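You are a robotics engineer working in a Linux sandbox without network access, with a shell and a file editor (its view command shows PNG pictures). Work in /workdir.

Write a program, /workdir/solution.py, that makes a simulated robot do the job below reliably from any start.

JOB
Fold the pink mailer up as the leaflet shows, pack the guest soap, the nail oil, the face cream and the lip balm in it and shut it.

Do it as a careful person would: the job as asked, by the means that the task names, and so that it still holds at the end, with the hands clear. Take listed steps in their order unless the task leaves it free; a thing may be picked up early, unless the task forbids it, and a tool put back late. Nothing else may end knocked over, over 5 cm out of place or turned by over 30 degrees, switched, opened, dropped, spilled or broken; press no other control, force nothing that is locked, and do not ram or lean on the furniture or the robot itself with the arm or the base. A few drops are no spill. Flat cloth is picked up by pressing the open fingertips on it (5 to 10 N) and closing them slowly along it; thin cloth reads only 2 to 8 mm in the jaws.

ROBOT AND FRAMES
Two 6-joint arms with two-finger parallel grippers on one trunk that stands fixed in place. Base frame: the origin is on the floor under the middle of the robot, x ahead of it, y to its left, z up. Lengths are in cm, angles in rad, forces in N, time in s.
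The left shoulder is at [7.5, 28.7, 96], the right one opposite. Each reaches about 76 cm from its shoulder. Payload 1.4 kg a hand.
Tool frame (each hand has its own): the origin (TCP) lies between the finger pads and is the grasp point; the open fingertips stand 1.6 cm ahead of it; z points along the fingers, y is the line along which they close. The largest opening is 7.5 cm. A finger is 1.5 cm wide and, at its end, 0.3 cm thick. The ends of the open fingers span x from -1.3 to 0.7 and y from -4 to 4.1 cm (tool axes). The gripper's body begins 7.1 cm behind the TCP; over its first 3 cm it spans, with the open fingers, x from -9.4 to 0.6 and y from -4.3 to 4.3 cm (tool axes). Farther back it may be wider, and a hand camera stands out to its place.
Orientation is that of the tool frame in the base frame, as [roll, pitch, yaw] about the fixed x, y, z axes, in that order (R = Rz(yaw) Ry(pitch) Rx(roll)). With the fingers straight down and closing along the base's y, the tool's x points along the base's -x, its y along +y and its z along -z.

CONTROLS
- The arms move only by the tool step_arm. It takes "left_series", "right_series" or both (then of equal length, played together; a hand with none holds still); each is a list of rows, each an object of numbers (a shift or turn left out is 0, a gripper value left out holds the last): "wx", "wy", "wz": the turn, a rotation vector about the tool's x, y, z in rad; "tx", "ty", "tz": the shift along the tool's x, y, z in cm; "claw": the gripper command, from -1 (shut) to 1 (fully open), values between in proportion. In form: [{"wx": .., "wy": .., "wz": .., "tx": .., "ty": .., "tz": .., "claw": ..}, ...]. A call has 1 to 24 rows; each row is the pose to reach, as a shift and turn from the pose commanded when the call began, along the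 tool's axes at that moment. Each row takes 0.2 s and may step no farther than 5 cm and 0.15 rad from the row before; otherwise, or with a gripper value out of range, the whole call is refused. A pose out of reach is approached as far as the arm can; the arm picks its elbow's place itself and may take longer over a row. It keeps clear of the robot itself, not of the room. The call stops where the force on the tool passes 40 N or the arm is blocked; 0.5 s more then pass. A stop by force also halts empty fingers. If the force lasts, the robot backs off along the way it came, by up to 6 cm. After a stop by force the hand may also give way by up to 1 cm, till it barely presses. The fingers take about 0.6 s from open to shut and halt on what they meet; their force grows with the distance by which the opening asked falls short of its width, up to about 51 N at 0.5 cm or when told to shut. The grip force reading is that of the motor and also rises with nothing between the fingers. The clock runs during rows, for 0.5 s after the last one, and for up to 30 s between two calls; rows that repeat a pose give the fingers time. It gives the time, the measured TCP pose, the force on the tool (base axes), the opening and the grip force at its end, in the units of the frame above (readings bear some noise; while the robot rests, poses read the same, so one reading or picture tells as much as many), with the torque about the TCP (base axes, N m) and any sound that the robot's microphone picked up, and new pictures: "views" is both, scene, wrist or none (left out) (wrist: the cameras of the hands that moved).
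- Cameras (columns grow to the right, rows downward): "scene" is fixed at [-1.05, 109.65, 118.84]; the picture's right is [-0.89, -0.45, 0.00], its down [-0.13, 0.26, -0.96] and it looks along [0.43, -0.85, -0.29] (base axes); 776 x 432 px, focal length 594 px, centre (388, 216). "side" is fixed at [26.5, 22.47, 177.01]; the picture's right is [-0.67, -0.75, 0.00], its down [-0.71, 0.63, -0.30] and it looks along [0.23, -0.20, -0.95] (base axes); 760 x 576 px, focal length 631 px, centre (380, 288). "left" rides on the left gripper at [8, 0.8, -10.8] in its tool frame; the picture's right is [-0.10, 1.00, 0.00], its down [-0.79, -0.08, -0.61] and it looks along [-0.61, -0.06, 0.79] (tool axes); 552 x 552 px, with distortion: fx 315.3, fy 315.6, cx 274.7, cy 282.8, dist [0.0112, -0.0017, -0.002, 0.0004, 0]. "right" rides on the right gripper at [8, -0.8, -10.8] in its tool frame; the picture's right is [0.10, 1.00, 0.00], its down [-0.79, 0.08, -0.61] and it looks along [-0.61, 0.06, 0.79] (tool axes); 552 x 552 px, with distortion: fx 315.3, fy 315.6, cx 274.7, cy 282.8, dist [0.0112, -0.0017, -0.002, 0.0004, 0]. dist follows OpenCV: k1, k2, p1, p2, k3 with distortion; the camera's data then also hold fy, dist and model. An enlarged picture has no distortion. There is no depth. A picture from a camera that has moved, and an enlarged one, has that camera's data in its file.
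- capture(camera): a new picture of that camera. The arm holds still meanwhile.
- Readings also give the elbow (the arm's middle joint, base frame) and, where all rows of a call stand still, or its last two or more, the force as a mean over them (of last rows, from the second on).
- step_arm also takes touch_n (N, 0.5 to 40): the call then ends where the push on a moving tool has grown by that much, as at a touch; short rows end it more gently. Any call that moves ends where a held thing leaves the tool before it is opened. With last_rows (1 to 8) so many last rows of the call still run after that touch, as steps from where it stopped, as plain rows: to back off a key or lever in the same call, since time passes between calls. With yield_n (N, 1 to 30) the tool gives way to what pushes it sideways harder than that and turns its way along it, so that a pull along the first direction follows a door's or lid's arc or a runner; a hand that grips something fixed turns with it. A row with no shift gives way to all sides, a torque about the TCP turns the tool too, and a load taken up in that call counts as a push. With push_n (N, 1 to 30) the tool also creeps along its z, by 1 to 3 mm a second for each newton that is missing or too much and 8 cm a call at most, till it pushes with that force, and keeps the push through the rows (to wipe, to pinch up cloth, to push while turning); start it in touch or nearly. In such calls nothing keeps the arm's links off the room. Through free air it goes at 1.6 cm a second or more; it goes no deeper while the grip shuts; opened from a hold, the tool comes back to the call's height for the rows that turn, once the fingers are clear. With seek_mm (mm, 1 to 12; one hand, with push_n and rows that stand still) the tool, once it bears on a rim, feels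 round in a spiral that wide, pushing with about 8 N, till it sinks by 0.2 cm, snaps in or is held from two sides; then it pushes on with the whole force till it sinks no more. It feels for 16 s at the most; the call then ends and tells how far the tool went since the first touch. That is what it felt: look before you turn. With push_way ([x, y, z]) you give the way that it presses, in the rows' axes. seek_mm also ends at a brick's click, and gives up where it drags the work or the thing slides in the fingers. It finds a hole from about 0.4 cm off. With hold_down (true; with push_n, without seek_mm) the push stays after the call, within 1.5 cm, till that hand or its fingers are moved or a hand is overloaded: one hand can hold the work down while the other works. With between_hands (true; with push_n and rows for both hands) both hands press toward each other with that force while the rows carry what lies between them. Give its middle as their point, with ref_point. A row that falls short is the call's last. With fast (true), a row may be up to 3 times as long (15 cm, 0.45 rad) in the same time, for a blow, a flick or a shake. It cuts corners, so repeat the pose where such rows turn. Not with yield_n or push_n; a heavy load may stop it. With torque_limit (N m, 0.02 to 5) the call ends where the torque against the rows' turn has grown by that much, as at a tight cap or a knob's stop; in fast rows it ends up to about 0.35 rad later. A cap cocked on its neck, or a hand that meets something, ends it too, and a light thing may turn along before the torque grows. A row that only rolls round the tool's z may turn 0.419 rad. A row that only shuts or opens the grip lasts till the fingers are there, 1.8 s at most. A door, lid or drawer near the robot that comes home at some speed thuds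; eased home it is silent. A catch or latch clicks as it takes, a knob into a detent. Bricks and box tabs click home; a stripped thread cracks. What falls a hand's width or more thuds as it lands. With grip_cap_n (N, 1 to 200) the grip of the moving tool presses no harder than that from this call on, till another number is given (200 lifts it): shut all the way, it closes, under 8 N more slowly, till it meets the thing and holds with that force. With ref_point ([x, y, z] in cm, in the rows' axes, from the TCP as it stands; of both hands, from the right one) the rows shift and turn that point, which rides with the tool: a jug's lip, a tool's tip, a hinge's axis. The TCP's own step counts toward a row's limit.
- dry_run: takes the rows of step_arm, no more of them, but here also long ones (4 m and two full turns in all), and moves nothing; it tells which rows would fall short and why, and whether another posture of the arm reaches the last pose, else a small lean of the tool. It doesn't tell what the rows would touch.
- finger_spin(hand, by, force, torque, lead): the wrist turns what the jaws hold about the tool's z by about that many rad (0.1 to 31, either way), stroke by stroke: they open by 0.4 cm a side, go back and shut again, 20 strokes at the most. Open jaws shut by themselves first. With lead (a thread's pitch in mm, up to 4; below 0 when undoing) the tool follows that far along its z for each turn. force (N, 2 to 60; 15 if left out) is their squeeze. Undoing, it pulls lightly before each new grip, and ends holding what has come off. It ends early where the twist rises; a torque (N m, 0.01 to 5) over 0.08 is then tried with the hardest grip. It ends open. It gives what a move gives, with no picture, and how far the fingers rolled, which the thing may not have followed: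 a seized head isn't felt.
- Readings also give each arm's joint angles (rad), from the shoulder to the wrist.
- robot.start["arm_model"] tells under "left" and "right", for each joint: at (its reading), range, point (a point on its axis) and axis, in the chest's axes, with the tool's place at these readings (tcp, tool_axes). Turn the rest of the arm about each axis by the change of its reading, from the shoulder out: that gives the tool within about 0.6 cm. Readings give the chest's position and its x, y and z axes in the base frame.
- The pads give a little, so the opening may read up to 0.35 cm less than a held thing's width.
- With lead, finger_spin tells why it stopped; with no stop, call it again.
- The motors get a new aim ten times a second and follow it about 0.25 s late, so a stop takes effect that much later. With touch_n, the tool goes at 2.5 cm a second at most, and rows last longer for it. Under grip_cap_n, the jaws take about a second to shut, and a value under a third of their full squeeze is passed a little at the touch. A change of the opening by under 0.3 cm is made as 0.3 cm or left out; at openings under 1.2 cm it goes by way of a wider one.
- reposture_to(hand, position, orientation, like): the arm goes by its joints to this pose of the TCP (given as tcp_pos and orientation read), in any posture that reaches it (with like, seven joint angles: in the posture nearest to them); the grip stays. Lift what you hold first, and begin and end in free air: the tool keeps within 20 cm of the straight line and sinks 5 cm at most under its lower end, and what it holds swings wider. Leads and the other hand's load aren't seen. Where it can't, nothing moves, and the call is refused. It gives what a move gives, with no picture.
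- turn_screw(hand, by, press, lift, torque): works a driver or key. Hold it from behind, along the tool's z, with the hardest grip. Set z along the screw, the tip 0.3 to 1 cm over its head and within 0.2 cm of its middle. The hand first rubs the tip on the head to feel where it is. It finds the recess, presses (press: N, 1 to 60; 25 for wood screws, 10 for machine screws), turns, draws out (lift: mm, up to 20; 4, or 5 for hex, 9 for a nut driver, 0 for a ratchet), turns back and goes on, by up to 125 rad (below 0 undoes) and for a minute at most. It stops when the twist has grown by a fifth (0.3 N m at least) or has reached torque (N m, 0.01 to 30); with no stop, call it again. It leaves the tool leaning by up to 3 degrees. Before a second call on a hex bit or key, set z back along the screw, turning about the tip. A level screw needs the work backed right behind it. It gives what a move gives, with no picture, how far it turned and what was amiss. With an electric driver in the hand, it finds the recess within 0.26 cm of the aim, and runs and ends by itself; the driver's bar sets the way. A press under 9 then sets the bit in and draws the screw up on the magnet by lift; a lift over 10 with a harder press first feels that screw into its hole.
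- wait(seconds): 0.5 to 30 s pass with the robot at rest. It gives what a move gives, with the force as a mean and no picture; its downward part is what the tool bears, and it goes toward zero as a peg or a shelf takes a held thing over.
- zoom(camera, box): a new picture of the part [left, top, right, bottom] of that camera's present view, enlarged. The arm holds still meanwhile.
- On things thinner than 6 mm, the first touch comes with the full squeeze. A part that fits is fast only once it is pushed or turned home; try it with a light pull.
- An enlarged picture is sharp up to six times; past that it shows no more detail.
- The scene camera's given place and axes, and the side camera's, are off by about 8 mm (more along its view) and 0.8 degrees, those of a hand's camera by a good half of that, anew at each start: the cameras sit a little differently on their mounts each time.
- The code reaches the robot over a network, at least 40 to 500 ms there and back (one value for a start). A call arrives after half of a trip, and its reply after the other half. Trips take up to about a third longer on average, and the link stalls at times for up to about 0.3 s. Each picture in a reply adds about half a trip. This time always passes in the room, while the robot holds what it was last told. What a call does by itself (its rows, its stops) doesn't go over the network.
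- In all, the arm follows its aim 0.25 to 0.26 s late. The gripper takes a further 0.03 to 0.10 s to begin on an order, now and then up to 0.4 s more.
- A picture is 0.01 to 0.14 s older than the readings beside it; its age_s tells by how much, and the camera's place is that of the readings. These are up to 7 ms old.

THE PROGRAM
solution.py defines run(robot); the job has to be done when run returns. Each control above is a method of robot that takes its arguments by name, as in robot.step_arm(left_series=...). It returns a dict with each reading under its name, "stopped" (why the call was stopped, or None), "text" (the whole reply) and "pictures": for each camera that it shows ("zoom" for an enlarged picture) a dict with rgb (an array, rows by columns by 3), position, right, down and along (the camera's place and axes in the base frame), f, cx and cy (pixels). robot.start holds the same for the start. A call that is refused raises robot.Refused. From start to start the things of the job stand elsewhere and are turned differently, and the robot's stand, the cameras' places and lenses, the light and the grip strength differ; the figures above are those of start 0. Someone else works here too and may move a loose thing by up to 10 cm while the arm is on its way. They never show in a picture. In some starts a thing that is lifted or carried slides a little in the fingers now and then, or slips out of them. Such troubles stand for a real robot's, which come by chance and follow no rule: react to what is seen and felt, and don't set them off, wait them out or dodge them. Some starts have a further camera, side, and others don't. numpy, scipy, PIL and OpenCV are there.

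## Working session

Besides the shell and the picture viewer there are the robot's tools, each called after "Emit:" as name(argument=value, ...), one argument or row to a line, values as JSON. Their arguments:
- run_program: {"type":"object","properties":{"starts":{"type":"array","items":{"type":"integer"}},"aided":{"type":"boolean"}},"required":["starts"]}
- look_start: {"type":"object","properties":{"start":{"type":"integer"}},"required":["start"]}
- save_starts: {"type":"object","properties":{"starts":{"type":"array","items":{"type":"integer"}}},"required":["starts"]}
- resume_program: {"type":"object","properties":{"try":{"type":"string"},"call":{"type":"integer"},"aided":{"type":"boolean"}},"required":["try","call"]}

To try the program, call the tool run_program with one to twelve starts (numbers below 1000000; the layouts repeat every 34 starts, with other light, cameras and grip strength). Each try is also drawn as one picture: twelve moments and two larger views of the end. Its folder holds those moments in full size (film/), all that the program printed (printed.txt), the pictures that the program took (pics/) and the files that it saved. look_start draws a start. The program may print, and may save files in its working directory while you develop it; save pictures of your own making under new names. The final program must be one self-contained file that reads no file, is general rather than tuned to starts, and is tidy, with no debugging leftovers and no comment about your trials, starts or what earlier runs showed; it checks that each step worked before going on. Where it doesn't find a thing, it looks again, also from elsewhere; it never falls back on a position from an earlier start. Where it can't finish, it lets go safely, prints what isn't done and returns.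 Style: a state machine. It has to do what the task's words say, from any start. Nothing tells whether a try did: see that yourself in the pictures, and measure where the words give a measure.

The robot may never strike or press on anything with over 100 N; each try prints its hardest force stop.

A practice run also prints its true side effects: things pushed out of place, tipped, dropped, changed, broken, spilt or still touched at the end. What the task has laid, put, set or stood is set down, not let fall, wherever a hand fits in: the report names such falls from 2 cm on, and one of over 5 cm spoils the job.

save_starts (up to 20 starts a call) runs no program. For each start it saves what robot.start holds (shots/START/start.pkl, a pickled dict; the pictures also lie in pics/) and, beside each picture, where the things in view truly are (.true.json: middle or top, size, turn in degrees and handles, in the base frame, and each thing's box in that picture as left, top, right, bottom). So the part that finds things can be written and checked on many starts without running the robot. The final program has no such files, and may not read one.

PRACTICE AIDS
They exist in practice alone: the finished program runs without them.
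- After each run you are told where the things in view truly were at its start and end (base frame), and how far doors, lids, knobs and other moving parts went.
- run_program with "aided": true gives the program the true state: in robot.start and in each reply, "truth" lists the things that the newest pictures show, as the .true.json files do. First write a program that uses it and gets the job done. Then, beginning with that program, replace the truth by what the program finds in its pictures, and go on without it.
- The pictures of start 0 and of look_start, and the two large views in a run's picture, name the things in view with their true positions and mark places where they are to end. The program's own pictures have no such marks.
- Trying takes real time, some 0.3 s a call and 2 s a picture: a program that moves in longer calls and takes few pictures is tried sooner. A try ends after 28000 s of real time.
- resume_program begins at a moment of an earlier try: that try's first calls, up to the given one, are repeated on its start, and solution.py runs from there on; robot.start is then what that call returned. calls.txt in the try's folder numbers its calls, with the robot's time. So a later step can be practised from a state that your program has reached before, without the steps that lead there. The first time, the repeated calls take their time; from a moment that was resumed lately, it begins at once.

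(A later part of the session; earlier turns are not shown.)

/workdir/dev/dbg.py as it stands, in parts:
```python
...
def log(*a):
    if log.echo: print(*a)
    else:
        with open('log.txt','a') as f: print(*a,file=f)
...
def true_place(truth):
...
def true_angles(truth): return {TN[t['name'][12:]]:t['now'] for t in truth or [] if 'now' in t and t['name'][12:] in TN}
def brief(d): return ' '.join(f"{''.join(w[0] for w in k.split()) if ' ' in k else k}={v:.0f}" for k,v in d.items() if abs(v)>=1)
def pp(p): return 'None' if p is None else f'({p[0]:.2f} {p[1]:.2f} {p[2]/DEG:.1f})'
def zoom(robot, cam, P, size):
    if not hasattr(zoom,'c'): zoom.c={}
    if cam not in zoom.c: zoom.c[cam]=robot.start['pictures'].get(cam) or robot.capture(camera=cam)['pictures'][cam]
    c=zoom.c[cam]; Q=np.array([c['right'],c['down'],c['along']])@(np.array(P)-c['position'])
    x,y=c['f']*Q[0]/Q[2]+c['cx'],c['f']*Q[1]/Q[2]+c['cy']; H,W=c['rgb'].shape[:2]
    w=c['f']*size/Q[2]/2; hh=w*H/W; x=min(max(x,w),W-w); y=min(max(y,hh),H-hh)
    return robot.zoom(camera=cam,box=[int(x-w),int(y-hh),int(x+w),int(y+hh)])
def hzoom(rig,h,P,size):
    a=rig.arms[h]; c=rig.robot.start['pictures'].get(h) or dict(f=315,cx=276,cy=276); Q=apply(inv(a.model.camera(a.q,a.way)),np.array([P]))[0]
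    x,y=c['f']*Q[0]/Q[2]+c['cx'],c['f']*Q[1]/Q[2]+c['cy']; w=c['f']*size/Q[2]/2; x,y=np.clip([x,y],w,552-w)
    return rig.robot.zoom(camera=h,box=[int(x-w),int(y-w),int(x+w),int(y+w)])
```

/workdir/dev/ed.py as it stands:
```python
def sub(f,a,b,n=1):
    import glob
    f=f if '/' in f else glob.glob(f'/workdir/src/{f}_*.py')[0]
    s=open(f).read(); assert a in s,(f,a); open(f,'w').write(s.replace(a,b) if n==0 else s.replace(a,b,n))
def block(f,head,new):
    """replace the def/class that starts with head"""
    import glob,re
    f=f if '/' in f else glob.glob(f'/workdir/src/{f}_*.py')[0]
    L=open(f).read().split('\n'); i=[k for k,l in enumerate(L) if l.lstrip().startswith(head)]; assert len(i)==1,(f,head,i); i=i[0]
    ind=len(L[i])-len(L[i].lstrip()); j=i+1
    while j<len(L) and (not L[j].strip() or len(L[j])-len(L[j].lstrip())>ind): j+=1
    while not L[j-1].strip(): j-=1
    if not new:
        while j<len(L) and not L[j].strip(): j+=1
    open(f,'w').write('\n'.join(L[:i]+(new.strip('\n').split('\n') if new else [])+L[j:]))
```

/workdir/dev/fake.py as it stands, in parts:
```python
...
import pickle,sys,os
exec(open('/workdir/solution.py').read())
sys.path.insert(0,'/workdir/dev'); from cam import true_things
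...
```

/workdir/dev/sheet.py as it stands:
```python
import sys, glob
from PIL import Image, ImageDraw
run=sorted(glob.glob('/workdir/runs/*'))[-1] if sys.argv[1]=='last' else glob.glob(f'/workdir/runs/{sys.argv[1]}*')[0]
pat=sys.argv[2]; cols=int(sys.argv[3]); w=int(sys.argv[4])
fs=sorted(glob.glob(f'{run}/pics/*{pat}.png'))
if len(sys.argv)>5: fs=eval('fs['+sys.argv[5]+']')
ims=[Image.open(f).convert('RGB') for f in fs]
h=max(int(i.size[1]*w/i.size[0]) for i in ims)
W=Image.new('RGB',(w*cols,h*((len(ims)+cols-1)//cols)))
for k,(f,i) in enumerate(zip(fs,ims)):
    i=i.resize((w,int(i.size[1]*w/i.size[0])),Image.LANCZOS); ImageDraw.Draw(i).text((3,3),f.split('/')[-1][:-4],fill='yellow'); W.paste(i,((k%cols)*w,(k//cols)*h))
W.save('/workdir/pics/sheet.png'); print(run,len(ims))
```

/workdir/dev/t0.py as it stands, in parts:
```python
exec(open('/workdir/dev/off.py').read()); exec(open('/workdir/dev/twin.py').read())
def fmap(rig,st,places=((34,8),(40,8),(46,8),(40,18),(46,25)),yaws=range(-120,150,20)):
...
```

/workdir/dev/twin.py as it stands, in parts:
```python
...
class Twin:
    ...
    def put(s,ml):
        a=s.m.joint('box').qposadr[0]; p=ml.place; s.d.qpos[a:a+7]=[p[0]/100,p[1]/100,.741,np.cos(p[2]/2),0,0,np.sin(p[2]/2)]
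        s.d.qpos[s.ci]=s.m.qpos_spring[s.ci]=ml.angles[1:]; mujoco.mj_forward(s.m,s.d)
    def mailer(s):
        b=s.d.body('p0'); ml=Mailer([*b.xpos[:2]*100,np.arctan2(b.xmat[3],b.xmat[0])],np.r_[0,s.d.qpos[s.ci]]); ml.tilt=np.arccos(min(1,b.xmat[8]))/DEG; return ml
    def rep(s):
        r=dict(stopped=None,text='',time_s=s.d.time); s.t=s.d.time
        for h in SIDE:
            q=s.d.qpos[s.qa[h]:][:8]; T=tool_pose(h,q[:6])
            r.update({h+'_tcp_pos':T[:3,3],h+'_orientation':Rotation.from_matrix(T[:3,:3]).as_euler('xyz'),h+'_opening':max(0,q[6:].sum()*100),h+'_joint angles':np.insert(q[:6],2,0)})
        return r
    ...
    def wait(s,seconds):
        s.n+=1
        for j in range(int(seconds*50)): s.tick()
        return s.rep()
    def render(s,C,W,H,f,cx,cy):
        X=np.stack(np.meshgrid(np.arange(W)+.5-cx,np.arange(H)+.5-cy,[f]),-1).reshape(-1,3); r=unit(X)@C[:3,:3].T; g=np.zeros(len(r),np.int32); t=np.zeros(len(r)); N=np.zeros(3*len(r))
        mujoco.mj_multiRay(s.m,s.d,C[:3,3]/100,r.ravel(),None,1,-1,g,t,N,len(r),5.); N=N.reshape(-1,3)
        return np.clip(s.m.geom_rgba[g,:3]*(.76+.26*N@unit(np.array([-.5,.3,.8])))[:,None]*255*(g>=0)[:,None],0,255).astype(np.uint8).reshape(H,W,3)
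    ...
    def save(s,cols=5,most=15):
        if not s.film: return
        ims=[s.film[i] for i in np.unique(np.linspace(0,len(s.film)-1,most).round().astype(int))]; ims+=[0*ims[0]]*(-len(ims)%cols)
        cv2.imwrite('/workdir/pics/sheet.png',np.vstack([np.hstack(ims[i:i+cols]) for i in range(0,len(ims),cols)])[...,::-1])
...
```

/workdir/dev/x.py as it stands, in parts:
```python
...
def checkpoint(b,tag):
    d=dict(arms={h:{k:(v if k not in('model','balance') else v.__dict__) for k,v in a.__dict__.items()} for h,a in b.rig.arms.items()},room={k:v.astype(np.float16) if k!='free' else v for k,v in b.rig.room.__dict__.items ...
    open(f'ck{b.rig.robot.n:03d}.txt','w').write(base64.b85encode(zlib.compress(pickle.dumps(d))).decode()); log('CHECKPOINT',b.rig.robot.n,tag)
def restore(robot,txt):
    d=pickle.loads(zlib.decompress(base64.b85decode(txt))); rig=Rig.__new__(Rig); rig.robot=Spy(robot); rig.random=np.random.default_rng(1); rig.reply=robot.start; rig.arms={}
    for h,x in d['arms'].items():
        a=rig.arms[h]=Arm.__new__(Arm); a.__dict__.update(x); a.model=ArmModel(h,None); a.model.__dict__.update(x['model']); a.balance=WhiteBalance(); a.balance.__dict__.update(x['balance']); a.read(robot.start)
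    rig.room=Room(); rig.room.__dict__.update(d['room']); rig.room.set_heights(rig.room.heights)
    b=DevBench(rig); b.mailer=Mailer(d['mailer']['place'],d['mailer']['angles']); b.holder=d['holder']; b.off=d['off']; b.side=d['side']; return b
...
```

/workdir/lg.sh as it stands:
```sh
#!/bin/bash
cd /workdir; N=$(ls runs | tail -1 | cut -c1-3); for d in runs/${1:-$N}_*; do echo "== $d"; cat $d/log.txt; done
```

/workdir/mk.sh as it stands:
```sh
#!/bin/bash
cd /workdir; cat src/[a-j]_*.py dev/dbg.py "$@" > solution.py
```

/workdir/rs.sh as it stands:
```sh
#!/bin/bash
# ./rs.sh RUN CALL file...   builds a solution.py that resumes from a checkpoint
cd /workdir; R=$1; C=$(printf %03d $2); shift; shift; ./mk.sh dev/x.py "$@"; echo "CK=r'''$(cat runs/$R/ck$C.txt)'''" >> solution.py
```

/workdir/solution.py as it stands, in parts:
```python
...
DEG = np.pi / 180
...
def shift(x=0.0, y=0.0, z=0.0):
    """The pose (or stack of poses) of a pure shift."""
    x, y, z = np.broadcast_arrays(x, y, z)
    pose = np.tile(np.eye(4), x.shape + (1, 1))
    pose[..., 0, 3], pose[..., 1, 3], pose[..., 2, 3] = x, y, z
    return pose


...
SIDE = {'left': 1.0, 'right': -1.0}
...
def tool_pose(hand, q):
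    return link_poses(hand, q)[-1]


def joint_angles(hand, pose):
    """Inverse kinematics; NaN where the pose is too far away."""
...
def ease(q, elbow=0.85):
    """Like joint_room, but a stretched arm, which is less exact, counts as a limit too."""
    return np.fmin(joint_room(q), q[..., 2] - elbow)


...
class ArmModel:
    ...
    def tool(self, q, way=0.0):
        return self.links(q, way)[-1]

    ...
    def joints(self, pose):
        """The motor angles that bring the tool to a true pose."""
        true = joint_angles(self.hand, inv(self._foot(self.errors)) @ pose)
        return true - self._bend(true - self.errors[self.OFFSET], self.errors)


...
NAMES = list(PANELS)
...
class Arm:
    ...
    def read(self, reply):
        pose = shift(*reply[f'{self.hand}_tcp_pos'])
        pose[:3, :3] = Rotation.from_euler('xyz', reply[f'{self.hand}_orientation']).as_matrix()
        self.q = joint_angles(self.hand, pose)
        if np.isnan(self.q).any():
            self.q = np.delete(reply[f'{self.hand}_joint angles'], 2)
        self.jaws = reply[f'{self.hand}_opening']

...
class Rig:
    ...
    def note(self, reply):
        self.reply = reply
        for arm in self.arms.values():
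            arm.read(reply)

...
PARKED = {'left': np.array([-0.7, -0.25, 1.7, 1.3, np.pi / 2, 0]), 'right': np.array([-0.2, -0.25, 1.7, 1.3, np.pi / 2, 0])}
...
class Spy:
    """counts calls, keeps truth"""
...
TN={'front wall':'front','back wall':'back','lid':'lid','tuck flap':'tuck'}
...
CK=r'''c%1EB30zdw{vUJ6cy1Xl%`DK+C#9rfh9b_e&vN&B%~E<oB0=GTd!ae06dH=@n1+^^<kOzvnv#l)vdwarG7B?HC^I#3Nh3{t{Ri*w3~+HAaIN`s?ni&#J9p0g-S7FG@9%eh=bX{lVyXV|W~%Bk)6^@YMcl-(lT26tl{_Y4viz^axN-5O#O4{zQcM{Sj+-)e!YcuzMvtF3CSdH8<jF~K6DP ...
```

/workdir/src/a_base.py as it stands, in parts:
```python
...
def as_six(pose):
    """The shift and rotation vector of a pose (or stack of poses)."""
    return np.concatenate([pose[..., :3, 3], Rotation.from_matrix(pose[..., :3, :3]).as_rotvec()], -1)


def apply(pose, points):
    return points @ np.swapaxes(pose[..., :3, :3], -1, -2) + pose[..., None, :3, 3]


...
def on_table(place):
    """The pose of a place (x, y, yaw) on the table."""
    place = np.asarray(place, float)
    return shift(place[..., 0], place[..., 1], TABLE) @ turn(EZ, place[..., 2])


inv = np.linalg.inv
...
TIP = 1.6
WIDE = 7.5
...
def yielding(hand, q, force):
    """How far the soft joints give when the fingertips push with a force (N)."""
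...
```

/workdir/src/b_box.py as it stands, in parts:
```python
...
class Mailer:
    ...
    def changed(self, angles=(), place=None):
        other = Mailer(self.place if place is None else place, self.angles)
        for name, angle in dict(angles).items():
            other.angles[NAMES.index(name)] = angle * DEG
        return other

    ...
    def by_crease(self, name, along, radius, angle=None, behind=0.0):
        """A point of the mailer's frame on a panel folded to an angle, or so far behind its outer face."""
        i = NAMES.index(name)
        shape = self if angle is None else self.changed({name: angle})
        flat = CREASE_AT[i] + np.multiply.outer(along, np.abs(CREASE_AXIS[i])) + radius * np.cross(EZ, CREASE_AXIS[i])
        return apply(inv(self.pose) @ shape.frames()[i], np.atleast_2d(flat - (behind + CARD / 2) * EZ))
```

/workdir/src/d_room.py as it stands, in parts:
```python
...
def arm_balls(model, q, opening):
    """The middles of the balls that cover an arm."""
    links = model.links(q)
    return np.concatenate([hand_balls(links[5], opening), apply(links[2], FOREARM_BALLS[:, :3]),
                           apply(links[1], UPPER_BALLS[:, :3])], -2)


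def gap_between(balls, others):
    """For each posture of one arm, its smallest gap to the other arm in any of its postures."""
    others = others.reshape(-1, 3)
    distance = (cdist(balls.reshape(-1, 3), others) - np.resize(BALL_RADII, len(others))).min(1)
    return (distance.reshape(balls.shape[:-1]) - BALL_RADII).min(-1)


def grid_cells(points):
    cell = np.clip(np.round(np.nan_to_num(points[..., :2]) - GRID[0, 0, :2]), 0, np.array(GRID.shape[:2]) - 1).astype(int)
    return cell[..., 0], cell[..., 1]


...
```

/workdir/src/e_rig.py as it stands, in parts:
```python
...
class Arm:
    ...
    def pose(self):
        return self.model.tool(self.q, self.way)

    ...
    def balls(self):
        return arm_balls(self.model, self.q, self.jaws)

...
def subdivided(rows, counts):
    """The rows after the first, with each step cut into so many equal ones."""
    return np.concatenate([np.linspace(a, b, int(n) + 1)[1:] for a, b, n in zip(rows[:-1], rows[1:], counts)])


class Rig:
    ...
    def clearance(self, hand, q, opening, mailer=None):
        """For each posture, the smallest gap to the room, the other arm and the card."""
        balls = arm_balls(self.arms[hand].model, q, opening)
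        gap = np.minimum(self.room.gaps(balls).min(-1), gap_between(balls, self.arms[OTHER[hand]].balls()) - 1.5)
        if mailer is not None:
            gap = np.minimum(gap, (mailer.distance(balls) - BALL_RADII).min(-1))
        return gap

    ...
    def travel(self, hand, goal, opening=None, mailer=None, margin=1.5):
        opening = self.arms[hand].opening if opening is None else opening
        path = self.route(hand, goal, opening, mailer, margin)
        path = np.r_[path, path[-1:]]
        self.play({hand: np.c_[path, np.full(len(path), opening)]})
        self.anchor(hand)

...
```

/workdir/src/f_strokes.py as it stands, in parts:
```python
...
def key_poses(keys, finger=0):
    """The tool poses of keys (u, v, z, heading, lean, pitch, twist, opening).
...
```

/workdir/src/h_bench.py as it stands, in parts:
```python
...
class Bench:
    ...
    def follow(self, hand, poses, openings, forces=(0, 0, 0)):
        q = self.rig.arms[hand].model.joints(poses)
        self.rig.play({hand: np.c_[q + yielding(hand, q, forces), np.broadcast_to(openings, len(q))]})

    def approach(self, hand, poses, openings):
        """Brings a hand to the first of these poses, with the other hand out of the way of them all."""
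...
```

```bash
cd /workdir && ./lg.sh; python dev/sheet.py last zoom 5 280
```

```text
== runs/021_start4
hold [ 7.29 -5.49 -0.41] [-1.0, -1.6, 21.6]
CHECKPOINT 2 held
(3, 3, 12, 0, 3)
   -0.1 [ 0.16  0.09 -0.03] 0.3 [-2.5, 1.1, 0.6]
   0 [0.19 0.07 0.1 ] 1.0 [-2.8, 1.6, -0.2]
   0.2 [0.19 0.12 0.22] 1.0 [-2.6, -0.4, -1.4]
(3, 3, 25, 0, 3)
   -0.1 [0.13 0.01 0.18] 1.0 [-2.7, 1.1, 0.8]
   0 [0.2  0.06 0.27] 1.0 [-2.6, 0.9, -1.5]
(6, 3, 12, 0, 3)
   -0.1 [0.29 0.07 0.14] 0.8 [-5.9, 0.9, -0.2]
/workdir/runs/021_start4 6
```

View /workdir/pics/sheet.png

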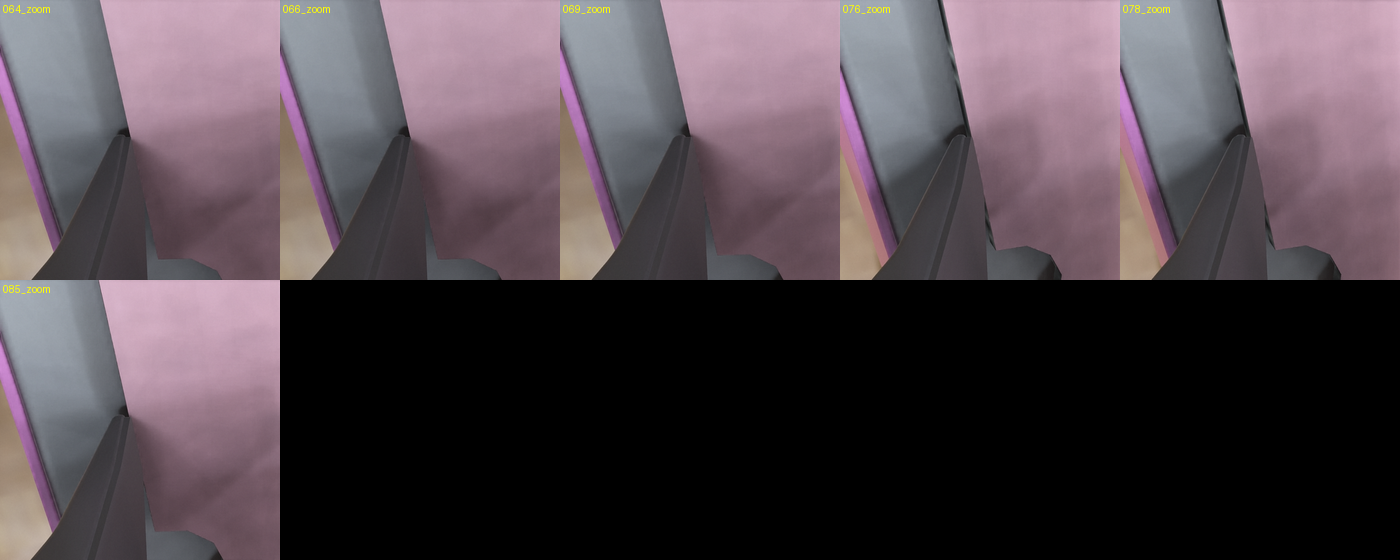

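```bash
cd /workdir
cat > dev/m.py <<'E'
class Man:
    """manual moves in the mailer's frame"""
    def __init__(s,b): s.b=b; s.rig=b.rig; s.r=b.rig.robot; s.M=b.mailer.pose; s.last={}
    def tip(s,h): return apply(inv(s.M)@s.rig.arms[h].pose,np.array([[0,0,TIP]]))[0]
    def to(s,h,*k): k=np.r_[k,0,0,0][:11]; s.b.approach(h,s.M@key_poses(k[None]),k[7]); s.last[h]=k
    def go(s,h,*ks,pace=1.):
        rows=[]
        for k in ks:
            l=s.last[h]; n=l.copy()
            for a,x in k.items(): n['u v z hd ln pt tw op fu fv fz'.split().index(a)]=x
            c=np.abs(n-l); m=max(np.linalg.norm(c[:3]),c[3:7].max()/6,c[7]/1.2,c[8:].max()/3)
            rows+=list(np.linspace(l,n,int(np.ceil(m/pace+1e-6))+1)[1:]); s.last[h]=n
        K=np.array(rows); s.b.follow(h,s.M@key_poses(K),K[:,7],K[:,8:]@s.M[:3,:3].T)
    def see(s,tag='',at=(3,0,5),size=50,cam='scene',h=None):
        rep=s.rig.reply; T=zoom(s.r,cam,apply(s.M,np.array([at],float))[0],size)['truth']; p=true_place(T); A=true_angles(T); z=[t['centre'][2]-74 for t in T if t['name']=='pink mailer']
        if p is not None: P=s.b.off@on_table(p); p=np.array([*P[:2,3],np.arctan2(P[1,0],P[0,0])])
        s.b.mailer=s.b.mailer.changed(A,p); log(s.r.n,tag,pp(p),np.round(z,1),brief(A),*(['| err',s.tip(h)-s.last[h][:3],'F',np.round(rep[h+'_wrist_force']@s.M[:3,:3],1),'jaw',rep[h+'_opening'],rep[h+'_finger_force']] if h else []))
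    def reframe(s): s.M=s.b.mailer.pose
D=dict
E
sed -i 's#./mk.sh dev/x.py "$@"#./mk.sh dev/x.py dev/m.py "$@"#' rs.sh
cat > dev/f3.py <<'E'
def main(robot):
    b=restore(robot,CK); m=Man(b); rig=b.rig; L,R='left','right'
    log('depth',rig.room.depth[grid_cells(apply(m.M,np.array([[-11.43,3,0]])))])
    m.to(R,8,-5,3,60,0,-30,0,7); b.holder=R
    m.go(R,D(z=.5),D(fz=-5),D(fu=-2.5),D(u=3),D(fu=0),D(fz=-15),pace=.6); m.see('dragged',h=R); m.reframe(); checkpoint(b,'dragged')
    m.to(L,-13,3,3,90,25,0,180,0); m.go(L,D(z=-1.5),D(u=-11.2))
    m.see('under',h=L)
    for a in (0,15,30,50,70,90):
        p=b.mailer.by_crease('front',3,4.6,a,.3)[0]; m.go(L,D(u=p[0],z=p[2]),pace=.5); m.see(a,(-7,0,2),25,h=L)
    m.go(L,D(u=-10),D(z=8)); m.see('rest',(-7,0,2),25); checkpoint(b,'front')
E
./rs.sh 013_start4 43 dev/f3.py
```

```text
(no output)
```

Emit:
resume_program(
  try="013_start4",
  call=43,
  aided=true,
)

```text
start 4: the program ran to its end; ended at 89 s after 5 calls; force stops 0; side effects: gift is still touched; gift back is still touched; picture: runs/022_start4/film.png
truly, at the start (base frame, cm): pink mailer middle [42.2, 14.6, 74.1], turned -95.0 degrees; guest soap middle [43.9, -30.7, 75.6], turned 105.0 degrees; pink mailer inside top [42.6, 14.6, 74.3], turned -95.0 degrees; nail oil middle [51.5, -20.0, 75.8], turned 105.0 degrees; face cream middle [41.7, -22.2, 75.9], turned 105.0 degrees; lip balm middle [53.7, -28.4, 75.4], turned 105.0 degrees; pink mailer front wall middle [33.7, 15.3, 74.1], turned to 0.0 degrees (shut 90.0, open 0.0); pink mailer right front ear middle [32.9, 3.8, 74.1], turned to -0.0 degrees (shut 90.0, open 0.0); pink mailer right outer wall middle [41.3, 2.4, 74.1], turned to -0.0 degrees (shut 90.0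, open 0.0); pink mailer right wall top middle [41.0, -0.9, 74.1], turned to 0.0 degrees (shut 90.0, open 0.0); pink mailer left front ear middle [34.8, 26.7, 74.1], turned to -0.0 degrees (shut 90.0, open 0.0); pink mailer right inner wall middle [40.7, -4.0, 74.1], turned to 0.0 degrees (shut 90.0, open 0.0); pink mailer back wall middle [50.8, 13.9, 74.1], turned to -0.0 degrees (shut 90.0, open 0.0); pink mailer right back ear middle [49.7, 2.5, 74.1], turned to 0.0 degrees (shut 90.0, open 0.0); pink mailer left outer wall middle [43.2, 26.8, 74.1], turned to -0.0 degrees (shut 90.0, open 0.0); pink mailer left wall top middle [43.5, 30.0, 74.1], turned to 0.0 degrees (shut 90.0, open 0.0)
truly, at the end (base frame, cm): pink mailer middle [39.6, 15.3, 74.1], turned -97.0 degrees; guest soap middle [43.9, -30.7, 75.6], turned 105.0 degrees; pink mailer inside top [40.0, 15.3, 74.3], turned -97.0 degrees; nail oil middle [51.5, -20.0, 75.8], turned 105.0 degrees; face cream middle [41.7, -22.2, 75.9], turned 105.0 degrees; lip balm middle [53.7, -28.4, 75.4], turned 105.0 degrees; pink mailer right back ear middle [46.5, 2.9, 74.2], turned to 0.0 degrees (shut 90.0, open 0.0); pink mailer back wall middle [48.1, 14.3, 74.1], turned to -0.0 degrees (shut 90.0, open 0.0); pink mailer right outer wall middle [38.1, 3.2, 74.2], turned to 0.0 degrees (shut 90.0, open 0.0); pink mailer right lid wing middle [55.2, 3.0, 74.2], turned to 0.0 degrees (shut 90.0, open 0.0); pink mailer right wall top middle [37.7, 0.0, 74.2], turned to -0.0 degrees (shut 90.0, open 0.0); pink mailer lid middle [56.4, 13.2, 74.1], turned to 0.0 degrees (shut 90.0, open 0.0); pink mailer right inner wall middle [37.3, -3.2, 74.2], turned to -0.0 degrees (shut 90.0, open 0.0); pink mailer right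 front ear middle [29.8, 5.0, 74.2], turned to 0.0 degrees (shut 90.0, open 0.0); pink mailer front wall middle [31.2, 16.4, 74.2], turned to 0.0 degrees (shut 90.0, open 0.0); pink mailer left back ear middle [49.4, 25.7, 74.2], turned to 0.0 degrees (shut 90.0, open 0.0)
truly, parts that move: pink mailer front wall turns from 90 (shut) to 0 (open) degrees: 0 at the start, 0 to 0 on the way, 0 at the end; pink mailer right front ear turns from 90 (shut) to 0 (open) degrees: -0 at the start, -0 to -0 on the way, 0 at the end; pink mailer right outer wall turns from 90 (shut) to 0 (open) degrees: -0 at the start, -0 to -0 on the way, 0 at the end; pink mailer right wall top turns from 90 (shut) to 0 (open) degrees: 0 at the start, 0 to 0 on the way, -0 at the end; pink mailer left front ear turns from 90 (shut) to 0 (open) degrees: -0 at the start, -0 to -0 on the way, -0 at the end; pink mailer right inner wall turns from 90 (shut) to 0 (open) degrees: 0 at the start, 0 to 0 on the way, -0 at the end; pink mailer back wall turns from 90 (shut) to 0 (open) degrees: -0 at the start, -0 to -0 on the way, -0 at the end; pink mailer right back ear turns from 90 (shut) to 0 (open) degrees: 0 at the start, 0 to 0 on the way, 0 at the end
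 "solution.py", line 874, in travel
    self.play({hand: np.c_[path, np.full(len(path), opening)]})
    ~~~~~~~~~^^^^^^^^^^^^^^^^^^^^^^^^^^^^^^^^^^^^^^^^^^^^^^^^^^
  File "solution.py", line 809, in play
    raise Trouble(f'the {hand} arm cannot reach')
<run_path>.Trouble: the left arm cannot reach
```

```bash
cd /workdir && ./lg.sh; python dev/sheet.py last zoom 3 400
```

```text
== runs/022_start4
depth [1.86]
5 dragged (38.60 15.37 -7.1) [0.1]  | err [ 0.32 -0.06 -0.25] F [ 0.9  0.4 17.8] jaw 6.99 0.0
CHECKPOINT 5 dragged
Traceback (most recent call last):
  File "solution.py", line 1427, in run
    try: main(robot)
         ~~~~^^^^^^^
  File "solution.py", line 1453, in main
    m.to(L,-13,3,3,90,25,0,180,0); m.go(L,D(z=-1.5),D(u=-11.2))
    ~~~~^^^^^^^^^^^^^^^^^^^^^^^^^
  File "solution.py", line 1433, in to
    def to(s,h,*k): k=np.r_[k,0,0,0][:11]; s.b.approach(h,s.M@key_poses(k[None]),k[7]); s.last[h]=k
                                           ~~~~~~~~~~~~^^^^^^^^^^^^^^^^^^^^^^^^^^^^^^^
  File "solution.py", line 1232, in approach
    self.rig.travel(hand, q[0], np.ravel(openings)[0], self.mailer)
    ~~~~~~~~~~~~~~~^^^^^^^^^^^^^^^^^^^^^^^^^^^^^^^^^^^^^^^^^^^^^^^^
  File "solution.py", line 874, in travel
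    self.play({hand: np.c_[path, np.full(len(path), opening)]})
    ~~~~~~~~~^^^^^^^^^^^^^^^^^^^^^^^^^^^^^^^^^^^^^^^^^^^^^^^^^^
  File "solution.py", line 809, in play
    raise Trouble(f'the {hand} arm cannot reach')
<run_path>.Trouble: the left arm cannot reach

/workdir/runs/022_start4 1
```

```bash
cd /workdir && cat dev/off.py && cat >> dev/twin.py <<'E'
def _truth(s):
    ml=s.mailer(); b=s.d.body('p0'); N={v:k for k,v in TN.items()}
    return [dict(name='pink mailer',centre=list(b.xpos*100),yaw=ml.place[2]/DEG-90)]+[dict(name='pink mailer '+N[n],now=ml[n],pivot=list(s.d.body(f'p{i}').xpos*100)) for i,n in enumerate(NAMES) if i]
def _zoom(s,camera,box):
    s.n+=1
    if camera=='scene' and not s.every:
        c=s.st['pictures'][camera]; C=shift(*c['position']); C[:3,:3]=np.array([c['right'],c['down'],c['along']]).T; k=280/(box[2]-box[0])
        s.film.append(s.render(C,280,156,c['f']*k,(c['cx']-box[0])*k,(c['cy']-box[1])*k))
    return dict(s.rep(),truth=_truth(s),pictures={'zoom':1})
Twin.zoom=_zoom
E
cat > dev/tw.py <<'E'
# run the current solution.py (a resume program) on the twin: python dev/tw.py LAYOUT
exec(open('/workdir/solution.py').read()); import sys,os,glob; exec(open('/workdir/dev/twin.py').read()); log.echo=True; os.chdir('/tmp')
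tw=Twin(int(sys.argv[1])); _r=restore; Spy.twin=1; checkpoint=lambda *a:0
def restore(robot,txt):
    b=_r(robot,txt); b.off=np.eye(4); b.side=False
    for k,(h,a) in enumerate(b.rig.arms.items()):
        q=joint_angles(h,a.model.tool(a.aim)) if b.holder!=h else PARKED[h]; a.model.errors[:]=0; tw.d.qpos[tw.qa[h]:][:6]=tw.d.ctrl[8*k:][:6]=a.q=a.aim=a.told=q; tw.cmd[h]=tool_pose(h,q)
    tw.put(b.mailer); b.rig.note(tw.wait(.5)); return b
try: main(tw)
finally: tw.save(4,20)
E
cat >> dev/m.py <<'E'
def options(m,ks):
    """feasible (pitch, twist) for a list of keys"""
    for h in SIDE:
        for tw_ in (0,180):
            K=np.array(ks,float)[None].repeat(21,0); K[...,5]=np.arange(-50,51,5)[:,None]; K[...,6]=tw_; e=ease(m.rig.arms[h].model.joints(m.M@key_poses(K))).min(1)
            log(h,tw_,K[e>.05,0,5].astype(int))
E
sed -i 's/^    m.to(L,-13,3,3/    options(m,[[-13,-3,-1,90,25,0,0,0],[-6,-3,5,90,25,0,0,0]]);options(m,[[8,5,0,90,0,0,0,0]])\n&/' dev/f3.py; ./rs.sh 013_start4 43 dev/f3.py; python dev/tw.py 4 2>&1 | head -12
```

```text
import glob,sys,time
for f in sorted(glob.glob('/workdir/src/[a-j]_*.py'))+['/workdir/dev/dbg.py']: exec(open(f).read())
def load_view(f,bal=None):
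    d=pickle.load(open(f,'rb')); p=dict(d['pic']); p['rgb']=cv2.imdecode(p['rgb'],-1); b=WhiteBalance(); b.counts=d['counts'].copy()
    o=d['other']; own=d['own'] if 'own' in d else apply(d['pose']@inv(MODELS[d['hand']].camera(d['q'])),arm_balls(MODELS[d['hand']],d['q'],d['jaws']))
    v=View(p,b,d['hand'],d['q'],d['way'],d['pose'],np.r_[np.c_[own,BALL_RADII+.35][BEHIND_TIP<10],np.c_[o,BALL_RADII[:len(o)]+.5]]); v.d=d; v.name=f.split('/')[-1][4:-4]; return v
def load_views(run,pat='*'): return [load_view(f) for f in sorted(glob.glob(f'/workdir/runs/{run}/view{pat}.pkl'))]
def models(n=0):
    st=pickle.load(open(f'/workdir/shots/{n}/start.pkl','rb')); return {h:Arm(h,st).model for h in SIDE}
def sheet(ims,cols,name='sheet'):
    ims=[np.clip(i,0,255).astype(np.uint8) for i in ims]; ims+= [0*ims[0]]*(-len(ims)%cols)
    cv2.imwrite(f'/workdir/pics/{name}.png',np.vstack([np.hstack(ims[i:i+cols]) for i in range(0,len(ims),cols)])[...,::-1])
def overlay(v,m,k=1):
    im=cv2.resize(np.clip(v.rgb,0,255).astype(np.uint8),None,fx=k,fy=k); e=Edges(m,v)
    for p,o in zip(e.pixel,e.outline): cv2.circle(im,tuple(np.round(((p+.5)*k-.5)*8).astype(int).tolist()),6,(0,255,0) if o else (0,0,255),-1,cv2.LINE_AA,3)
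    return im
MODELS=models()
log.echo=True
depth [1.86]
Traceback (most recent call last):
  File "/workdir/dev/tw.py", line 9, in <module>
    try: main(tw)
         ~~~~^^^^
  File "<string>", line 1458, in main
  File "<string>", line 1445, in see
KeyError: 'right_wrist_force'
```

```bash
cd /workdir && sed -i "s/h+'_opening':max(0,q\[6:\].sum()\*100),/&h+'_wrist_force':np.zeros(3),h+'_finger_force':0,/" dev/twin.py; python dev/tw.py 4 2>&1 | head -12
```

```text
depth [1.86]
4 dragged (39.34 15.11 -6.5) [0.1]  | err [ 1.36 -0.1   0.54] F [0. 0. 0.] jaw 6.987858369768385 0
left 0 []
left 180 [-50 -45 -40 -35 -30 -25 -20 -15 -10  -5   0   5]
right 0 [-50 -45 -40 -35 -30 -25 -20 -15 -10  -5]
right 180 []
left 0 [-40 -35 -30 -25 -20 -15 -10  -5   0   5  10  15  20  25  30  35  40  45  50]
left 180 [-40 -35 -30 -25 -20 -15 -10  -5   0   5  10  15  20  25  30  35  40  45  50]
right 0 [-50]
right 180 []
Traceback (most recent call last):
  File "/workdir/dev/tw.py", line 9, in <module>
```

```bash
cd /workdir && cat > dev/f3.py <<'E'
def main(robot):
    b=restore(robot,CK); m=Man(b); rig=b.rig; L,R='left','right'
    m.to(L,8,3,3,0,0,0,180,7); b.holder=L
    m.go(L,D(z=.2),D(fz=-5),D(fu=-2.5),D(u=3),D(fu=0),D(fz=-15),pace=.6); m.see('dragged',h=L); m.reframe(); checkpoint(b,'dragged')
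    m.to(R,-13,-3,3,90,25,-20,0,0); m.go(R,D(z=-1.5),D(u=-11.2))
    m.see('under',h=R)
    for a in (0,15,30,50,70,90):
        p=b.mailer.by_crease('front',3,4.6,a,.3)[0]; m.go(R,D(u=p[0],z=p[2]),pace=.5); m.see(a,(-7,0,2),25,h=R)
    m.go(R,D(u=-10),D(z=8)); m.see('rest',(-7,0,2),25); checkpoint(b,'front')
    m.go(L,D(fz=0),D(z=4)); b.holder=None; rig.travel(L,PARKED[L],mailer=b.mailer); m.reframe()
    a=b.mailer['front']; p=b.mailer.by_crease('front',-3,3.2,65,-.1)[0]
    m.to(R,-9,-3,8,90,25,-20,0,5); m.go(R,D(u=p[0],z=p[2]),D(op=0),D(),D()); m.see('pinched',h=R); checkpoint(b,'pinched')
    for z in (2,4,8,14,22): m.go(R,D(z=p[2]+z,u=p[0]+z*.4)); m.see(z,(3,0,8),60,h=R)
E
./rs.sh 013_start4 43 dev/f3.py; python dev/tw.py 4 2>&1 | tail -22
```

```text
Traceback (most recent call last):
  File "/workdir/dev/tw.py", line 9, in <module>
    try: main(tw)
         ~~~~^^^^
  File "<string>", line 1456, in main
  File "<string>", line 1433, in to
  File "<string>", line 1232, in approach
  File "<string>", line 874, in travel
  File "<string>", line 809, in play
Trouble: the left arm cannot reach
```

```bash
cd /workdir && sed -i 's/m.to(L,8,3,3,0,0,0,180,7)/m.to(L,8,3,3,-90,0,0,0,7)/' dev/f3.py; ./rs.sh 013_start4 43 dev/f3.py; python dev/tw.py 4 2>&1 | tail -22
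```

```text
5 dragged (39.68 14.67 -3.6) [0.1]  | err [ 1.48 -0.41  0.38] F [0. 0. 0.] jaw 6.984764219679583 0
8 under (39.68 14.67 -3.6) [0.1]  | err [-1.48 -0.03 -0.18] F [0. 0. 0.] jaw 0 0
10 0 (39.67 14.67 -3.6) [0.1]  | err [-2.48 -0.03 -1.17] F [0. 0. 0.] jaw 0 0
12 15 (39.67 14.67 -3.6) [0.1]  | err [-2.48 -0.03 -1.17] F [0. 0. 0.] jaw 0 0
14 30 (39.67 14.67 -3.6) [0.1]  | err [-3.48 -0.27 -2.32] F [0. 0. 0.] jaw 0 0
16 50 (39.67 14.67 -3.6) [0.1]  | err [-4.48 -0.35 -3.  ] F [0. 0. 0.] jaw 0 0
18 70 (39.67 14.67 -3.6) [0.1]  | err [0.29 0.05 0.48] F [0. 0. 0.] jaw 0 0
20 90 (39.67 14.67 -3.6) [0.1]  | err [ 0.02 -0.1  -0.03] F [0. 0. 0.] jaw 0 0
22 rest (39.67 14.68 -3.6) [0.1] 
27 pinched (39.46 14.67 -3.4) [0.1]  | err [ 0.04 -0.05 -0.11] F [0. 0. 0.] jaw 0 0
29 2 (39.46 14.67 -3.4) [0.1]  | err [0.06 0.01 0.11] F [0. 0. 0.] jaw 0 0
31 4 (39.46 14.67 -3.4) [0.1]  | err [0.06 0.01 0.12] F [0. 0. 0.] jaw 0 0
33 8 (39.46 14.67 -3.4) [0.1]  | err [0.07 0.   0.16] F [0. 0. 0.] jaw 0 0
35 14 (39.46 14.67 -3.4) [0.1]  | err [ 0.04 -0.03  0.01] F [0. 0. 0.] jaw 0 0
37 22 (39.46 14.67 -3.4) [0.1]  | err [ 0.02 -0.04 -0.03] F [0. 0. 0.] jaw 0 0
```

```bash
cd /workdir && sed -i 's/D(fu=-2.5),D(u=3)/D(fu=-3.5),D(u=1)/' dev/f3.py; ./rs.sh 013_start4 43 dev/f3.py; python dev/tw.py 4 2>&1 | tail -22
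```

```text
5 dragged (38.00 14.80 -2.4) [0.1]  | err [ 0.89 -0.34  0.29] F [0. 0. 0.] jaw 6.988413234671148 0
8 under (38.00 14.80 -2.4) [0.1]  | err [-0.35  0.13 -0.04] F [0. 0. 0.] jaw 0 0
10 0 (38.00 14.80 -2.4) [0.1] front=6 | err [-1.36  0.12 -0.43] F [0. 0. 0.] jaw 0 0
12 15 (38.00 14.80 -2.4) [0.1] front=7 | err [-1.35  0.12 -0.43] F [0. 0. 0.] jaw 0 0
14 30 (38.00 14.80 -2.4) [0.1] front=30 | err [-1.64  0.13 -0.26] F [0. 0. 0.] jaw 0 0
16 50 (38.00 14.80 -2.4) [0.1] front=53 | err [-1.05  0.25  0.16] F [0. 0. 0.] jaw 0 0
18 70 (38.00 14.80 -2.4) [0.1] front=70 | err [-0.56  0.29 -0.15] F [0. 0. 0.] jaw 0 0
20 90 (38.00 14.80 -2.4) [0.1] front=80 | err [-0.74  0.29  0.06] F [0. 0. 0.] jaw 0 0
22 rest (38.00 14.81 -2.4) [0.1] front=36
27 pinched (37.24 14.74 -1.7) [0.1] front=36 | err [ 0.03 -0.02 -0.04] F [0. 0. 0.] jaw 0 0
29 2 (37.24 14.74 -1.7) [0.1] front=36 | err [0.06 0.01 0.1 ] F [0. 0. 0.] jaw 0 0
31 4 (37.24 14.74 -1.7) [0.1] front=36 | err [0.06 0.01 0.12] F [0. 0. 0.] jaw 0 0
33 8 (37.24 14.74 -1.7) [0.1] front=36 | err [0.07 0.   0.16] F [0. 0. 0.] jaw 0 0
35 14 (37.24 14.74 -1.7) [0.1] front=36 | err [ 0.05 -0.01  0.17] F [0. 0. 0.] jaw 0 0
37 22 (37.24 14.74 -1.7) [0.1] front=36 | err [ 0.02 -0.03 -0.02] F [0. 0. 0.] jaw 0 0
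```

```bash
cd /workdir && sed -i 's/for a in (0,15,30,50,70,90):/for a in (15,50,90,120,145):/; s/m.go(R,D(u=-10),D(z=8))/rig.wait(5); m.go(R,D(u=-6,z=4.6),D(u=-10),D(z=8))/; s/by_crease(.front.,-3,3.2,65,/by_crease("front",-3,3.2,a,/; s/m.to(R,-9,-3,8,90,25,-20,0,5)/m.to(R,p[0]-2.5,-3,8,90,25,-20,0,5)/' dev/f3.py; ./rs.sh 013_start4 43 dev/f3.py; python dev/tw.py 4 2>&1 | tail -22
```

```text
5 dragged (38.00 14.80 -2.4) [0.1]  | err [ 0.89 -0.34  0.29] F [0. 0. 0.] jaw 6.988413234671148 0
8 under (38.00 14.80 -2.4) [0.1]  | err [-0.35  0.13 -0.04] F [0. 0. 0.] jaw 0 0
10 15 (38.00 14.80 -2.4) [0.1] front=6 | err [-1.36  0.12 -0.43] F [0. 0. 0.] jaw 0 0
12 50 (38.00 14.80 -2.4) [0.1] front=51 | err [-1.24  0.24  0.13] F [0. 0. 0.] jaw 0 0
14 90 (38.00 14.80 -2.4) [0.1] front=78 | err [-0.86  0.3   0.09] F [0. 0. 0.] jaw 0 0
16 120 (38.00 14.80 -2.4) [0.1] front=119 | err [-1.16  0.31 -0.31] F [0. 0. 0.] jaw 0 0
18 145 (38.00 14.81 -2.4) [0.1] front=139 | err [-1.04  0.32 -0.11] F [0. 0. 0.] jaw 0 0
21 rest (38.00 14.81 -2.4) [0.1] front=76
26 pinched (38.51 14.71 -2.2) [0.2] front=65 lo=-1 | err [-0.01 -0.01 -0.12] F [0. 0. 0.] jaw 0.181827292026051 0
28 2 (39.16 14.59 -2.2) [1.6] front=59 lid=4 tuck=2 lo=-4 ro=-4 rt=-1 | err [-0.12 -0.09 -0.13] F [0. 0. 0.] jaw 0.1820661705018437 0
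30 4 (39.92 14.52 -2.3) [3.4] front=57 lid=3 tuck=3 lo=-4 lt=-1 ro=-4 rt=-1 | err [-0.12 -0.12 -0.14] F [0. 0. 0.] jaw 0.18081865831627753 0
32 8 (41.44 14.46 -2.3) [7.] front=53 back=-3 lid=1 tuck=3 lo=-4 lt=-1 ro=-4 rt=-1 | err [-0.12 -0.12 -0.13] F [0. 0. 0.] jaw 0.182368751871475 0
34 14 (43.55 14.34 -2.3) [11.9] front=44 back=-5 tuck=2 lo=-4 lt=-1 ro=-4 rt=-1 | err [-0.13 -0.14 -0.3 ] F [0. 0. 0.] jaw 0.1828300992202928 0
36 22 (46.08 14.22 -2.4) [18.7] front=30 back=-7 lid=-3 lo=-3 ro=-3 | err [-0.13 -0.12 -0.33] F [0. 0. 0.] jaw 0.1825155647901688 0
```

Emit:
resume_program(
  try="013_start4",
  call=43,
  aided=true,
)

```text
start 4: the program ran to its end; ended at 143 s after 40 calls; force stops 0; side effects: none; picture: runs/023_start4/film.png
truly, at the start (base frame, cm): pink mailer middle [42.2, 14.6, 74.1], turned -95.0 degrees; guest soap middle [43.9, -30.7, 75.6], turned 105.0 degrees; pink mailer inside top [42.6, 14.6, 74.3], turned -95.0 degrees; nail oil middle [51.5, -20.0, 75.8], turned 105.0 degrees; face cream middle [41.7, -22.2, 75.9], turned 105.0 degrees; lip balm middle [53.7, -28.4, 75.4], turned 105.0 degrees; pink mailer front wall middle [33.7, 15.3, 74.1], turned to 0.0 degrees (shut 90.0, open 0.0); pink mailer right front ear middle [32.9, 3.8, 74.1], turned to -0.0 degrees (shut 90.0, open 0.0); pink mailer right outer wall middle [41.3, 2.4, 74.1], turned to -0.0 degrees (shut 90.0, open 0.0); pink mailer right wall top middle [41.0, -0.9, 74.1], turned to 0.0 degrees (shut 90.0, open 0.0); pink mailer left front ear middle [34.8, 26.7, 74.1], turned to -0.0 degrees (shut 90.0, open 0.0); pink mailer right inner wall middle [40.7, -4.0, 74.1], turned to 0.0 degrees (shut 90.0, open 0.0); pink mailer back wall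 middle [50.8, 13.9, 74.1], turned to -0.0 degrees (shut 90.0, open 0.0); pink mailer right back ear middle [49.7, 2.5, 74.1], turned to 0.0 degrees (shut 90.0, open 0.0); pink mailer left outer wall middle [43.2, 26.8, 74.1], turned to -0.0 degrees (shut 90.0, open 0.0); pink mailer left wall top middle [43.5, 30.0, 74.1], turned to 0.0 degrees (shut 90.0, open 0.0)
truly, at the end (base frame, cm): pink mailer middle [40.9, 18.5, 74.2], turned -91.0 degrees; guest soap middle [43.9, -30.7, 75.6], turned 105.0 degrees; pink mailer inside top [41.3, 18.5, 74.3], turned -91.0 degrees; nail oil middle [51.5, -20.0, 75.8], turned 105.0 degrees; face cream middle [41.7, -22.2, 75.9], turned 105.0 degrees; lip balm middle [53.7, -28.4, 75.4], turned 105.0 degrees; pink mailer right front ear middle [32.2, 7.3, 74.2], turned to 1.2 degrees (shut 90.0, open 0.0); pink mailer right outer wall middle [40.6, 6.3, 74.2], turned to -0.0 degrees (shut 90.0, open 0.0); pink mailer front wall middle [32.3, 18.7, 74.2], turned to -0.1 degrees (shut 90.0, open 0.0); pink mailer right wall top middle [40.5, 3.1, 74.2], turned to -0.0 degrees (shut 90.0, open 0.0); pink mailer right inner wall middle [40.4, -0.1, 74.2], turned to 0.0 degrees (shut 90.0, open 0.0); pink mailer right back ear middle [49.0, 6.9, 74.2], turned to 0.1 degrees (shut 90.0, open 0.0); pink mailer back wall middle [49.4, 18.3, 74.2], turned to -0.0 degrees (shut 90.0, open 0.0); pink mailer left front ear middle [32.7, 30.2, 74.2], turned to 0.1 degrees (shut 90.0, open 0.0); pink mailer left outer wall middle [41.1, 30.8, 74.2], turned to -0.0 degrees (shut 90.0, open 0.0); pink mailer right lid wing middle [57.7, 7.8, 74.2], turned to 0.1 degrees (shut 90.0, open 0.0)
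truly, parts that move: pink mailer front wall turns from 90 (shut) to 0 (open) degrees: 0 at the start, -0.1 to 0 on the way, -0.1 at the end; pink mailer right front ear turns from 90 (shut) to 0 (open) degrees: -0 at the start, -0 to 1.2 on the way, 1.2 at the end; pink mailer right outer wall turns from 90 (shut) to 0 (open) degrees: -0 at the start, -0 to -0 on the way, -0 at the end; pink mailer right wall top turns from 90 (shut) to 0 (open) degrees: 0 at the start, 0 to 0 on the way, -0 at the end; pink mailer left front ear turns from 90 (shut) to 0 (open) degrees: -0 at the start, -0 to 0.1 on the way, 0.1 at the end; pink mailer right inner wall turns from 90 (shut) to 0 (open) degrees: 0 at the start, 0 to 0 on the way, 0 at the end; pink mailer back wall turns from 90 (shut) to 0 (open) degrees: -0 at the start, -0 to -0 on the way, -0 at the end; pink mailer right back ear turns from 90 (shut) to 0 (open) degrees: 0 at the start, 0 to 0.1 on the way, 0.1 at the end
```

```bash
cd /workdir && ./lg.sh; python dev/sheet.py last zoom 4 380
```

```text
== runs/023_start4
6 dragged (37.13 15.34 -4.7) [0.1]  | err [-0.01 -0.12 -0.26] F [ 2.4 -1.7 17.1] jaw 6.97 0.1
CHECKPOINT 6 dragged
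   [call 7 ] right hand out of reach, approached as far as the arm can: row 16 (row 16: the arm would meet the other arm; short by 0.4 cm and 0.0 rad)
10 under (37.12 15.35 -4.8) [0.1]  | err [ 11.75 -10.42   7.9 ] F [-1.7 -1.2  0.5] jaw 0.0 42.3
12 15 (37.12 15.35 -4.8) [0.1]  | err [ 12.07 -10.69   7.77] F [ 0.1  0.2 -1. ] jaw 0.0 42.7
   [call 13 ] right hand out of reach, approached as far as the arm can: row 3 (row 3: the arm would meet the other arm; short by 0.5 cm and 0.0 rad)
14 50 (37.13 15.34 -4.7) [0.1]  | err [ 10.51 -10.98   5.42] F [-0.1 -0.2 -0.4] jaw 0.0 41.9
16 90 (37.13 15.34 -4.7) [0.1]  | err [ 10.4  -11.83   5.21] F [-0.5 -1.2 -1.2] jaw 0.0 42.1
18 120 (37.13 15.34 -4.7) [0.1]  | err [  9.79 -13.18   4.89] F [-2.1 -2.   0.4] jaw 0.0 42.7
20 145 (37.13 15.34 -4.7) [0.1]  | err [  9.93 -13.28   4.98] F [-0.5 -0.5  1.1] jaw 0.0 41.8
   [call 22 ] right hand out of reach, approached as far as the arm can: row 7 (row 7: the arm would meet the other arm; short by 0.7 cm and 0.0 rad)
23 rest (37.11 15.34 -4.5) [0.1] 
CHECKPOINT 23 front
   [call 24 ] left hand out of reach, approached as far as the arm can: row 1 (row 1: the arm would meet the other arm; short by 3.6 cm and 0.07 rad)
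30 pinched (39.85 18.62 -1.6) [0.2] rfe=1 | err [0.08 0.16 0.22] F [-0.2 -0.2  0.9] jaw 0.0 36.9
CHECKPOINT 30 pinched
32 2 (39.85 18.60 -1.6) [0.2] rfe=1 | err [-0.07 -0.11 -0.25] F [-0.7 -0.8 -0.9] jaw 0.0 37.1
34 4 (39.85 18.60 -1.6) [0.2] rfe=1 | err [ 0.01 -0.14 -0.28] F [-0.4  2.1 -1.1] jaw 0.0 36.4
36 8 (39.85 18.60 -1.6) [0.2] rfe=1 | err [ 0.02 -0.18 -0.37] F [-0.7 -0.7  0. ] jaw 0.0 37.0
38 14 (39.85 18.60 -1.6) [0.2] rfe=1 | err [-0.16 -0.1  -0.51] F [-0.8 -0.4 -1. ] jaw 0.0 37.1
40 22 (39.85 18.60 -1.6) [0.2] rfe=1 | err [-0.11 -0.07 -0.17] F [-2.6 -4.4 -1.8] jaw 0.0 36.8
/workdir/runs/023_start4 14
```

```bash
cd /workdir && cat > dev/f3.py <<'E'
def main(robot):
    b=restore(robot,CK); rig=b.rig; r=rig.robot; R=rig.random; D=[]
    def poses(h,lo,hi,n=4000):
        p=R.uniform(lo,hi,(n,3)); a=R.uniform([-180,-70,-56],[180,70,45],(n,3)); q=joint_angles(h,key_poses(np.c_[p,a,np.zeros((n,2))])); return q[ease(q)>.1]
    for rep in range(8):
        s,h=('left','right') if rep%4<3 else ('right','left'); A,B=rig.arms[s],rig.arms[h]
        try:
            rig.travel(h,PARKED[h],R.choice([0,7.5]),margin=5); q=poses(s,[28,-5,82],[45,15,86]); q=q[rig.clearance(s,q,WIDE)>6]; rig.travel(s,q[0],R.choice([0,7.5]),margin=5)
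        except Trouble as x: log(x); continue
        ob=A.balls(); n=0
        for g in poses(h,A.pose[:3,3]-[20,20,6],A.pose[:3,3]+[10,10,10]):
            via=poses(h,[15,-25,80],[50,25,110],300)[0]; path=subdivided(np.array([B.told,via,g]),[100,100]); gap=gap_between(arm_balls(B.model,path,B.opening),ob)
            if gap.min()>-2 or gap[:100].min()<9: continue
            i,j=np.argmax(gap<7),np.argmax(gap<-2); idx=np.r_[33,66,100,(100+i)/2,np.linspace(i,j,20)]; Q=np.array([np.interp(idx,np.arange(200),c) for c in path.T]).T
            st=as_six(inv(tool_pose(h,B.told))@tool_pose(h,Q))
            try: t=robot.dry_run(**{h+'_series':[dict(zip('tx ty tz wx wy wz'.split(),map(float,x))) for x in st]})['text']
            except robot.Refused as x: t='REF '+str(x)
            D.append((s,h,A.q,A.opening,Q,B.opening,t)); n+=1
            if n>=35: break
    pickle.dump(D,open('D.pkl','wb')); log(len(D)); [log(d[-1][:500]) for d in D[:3]]
E
./rs.sh 013_start4 43 dev/f3.py
```

```text
(no output)
```

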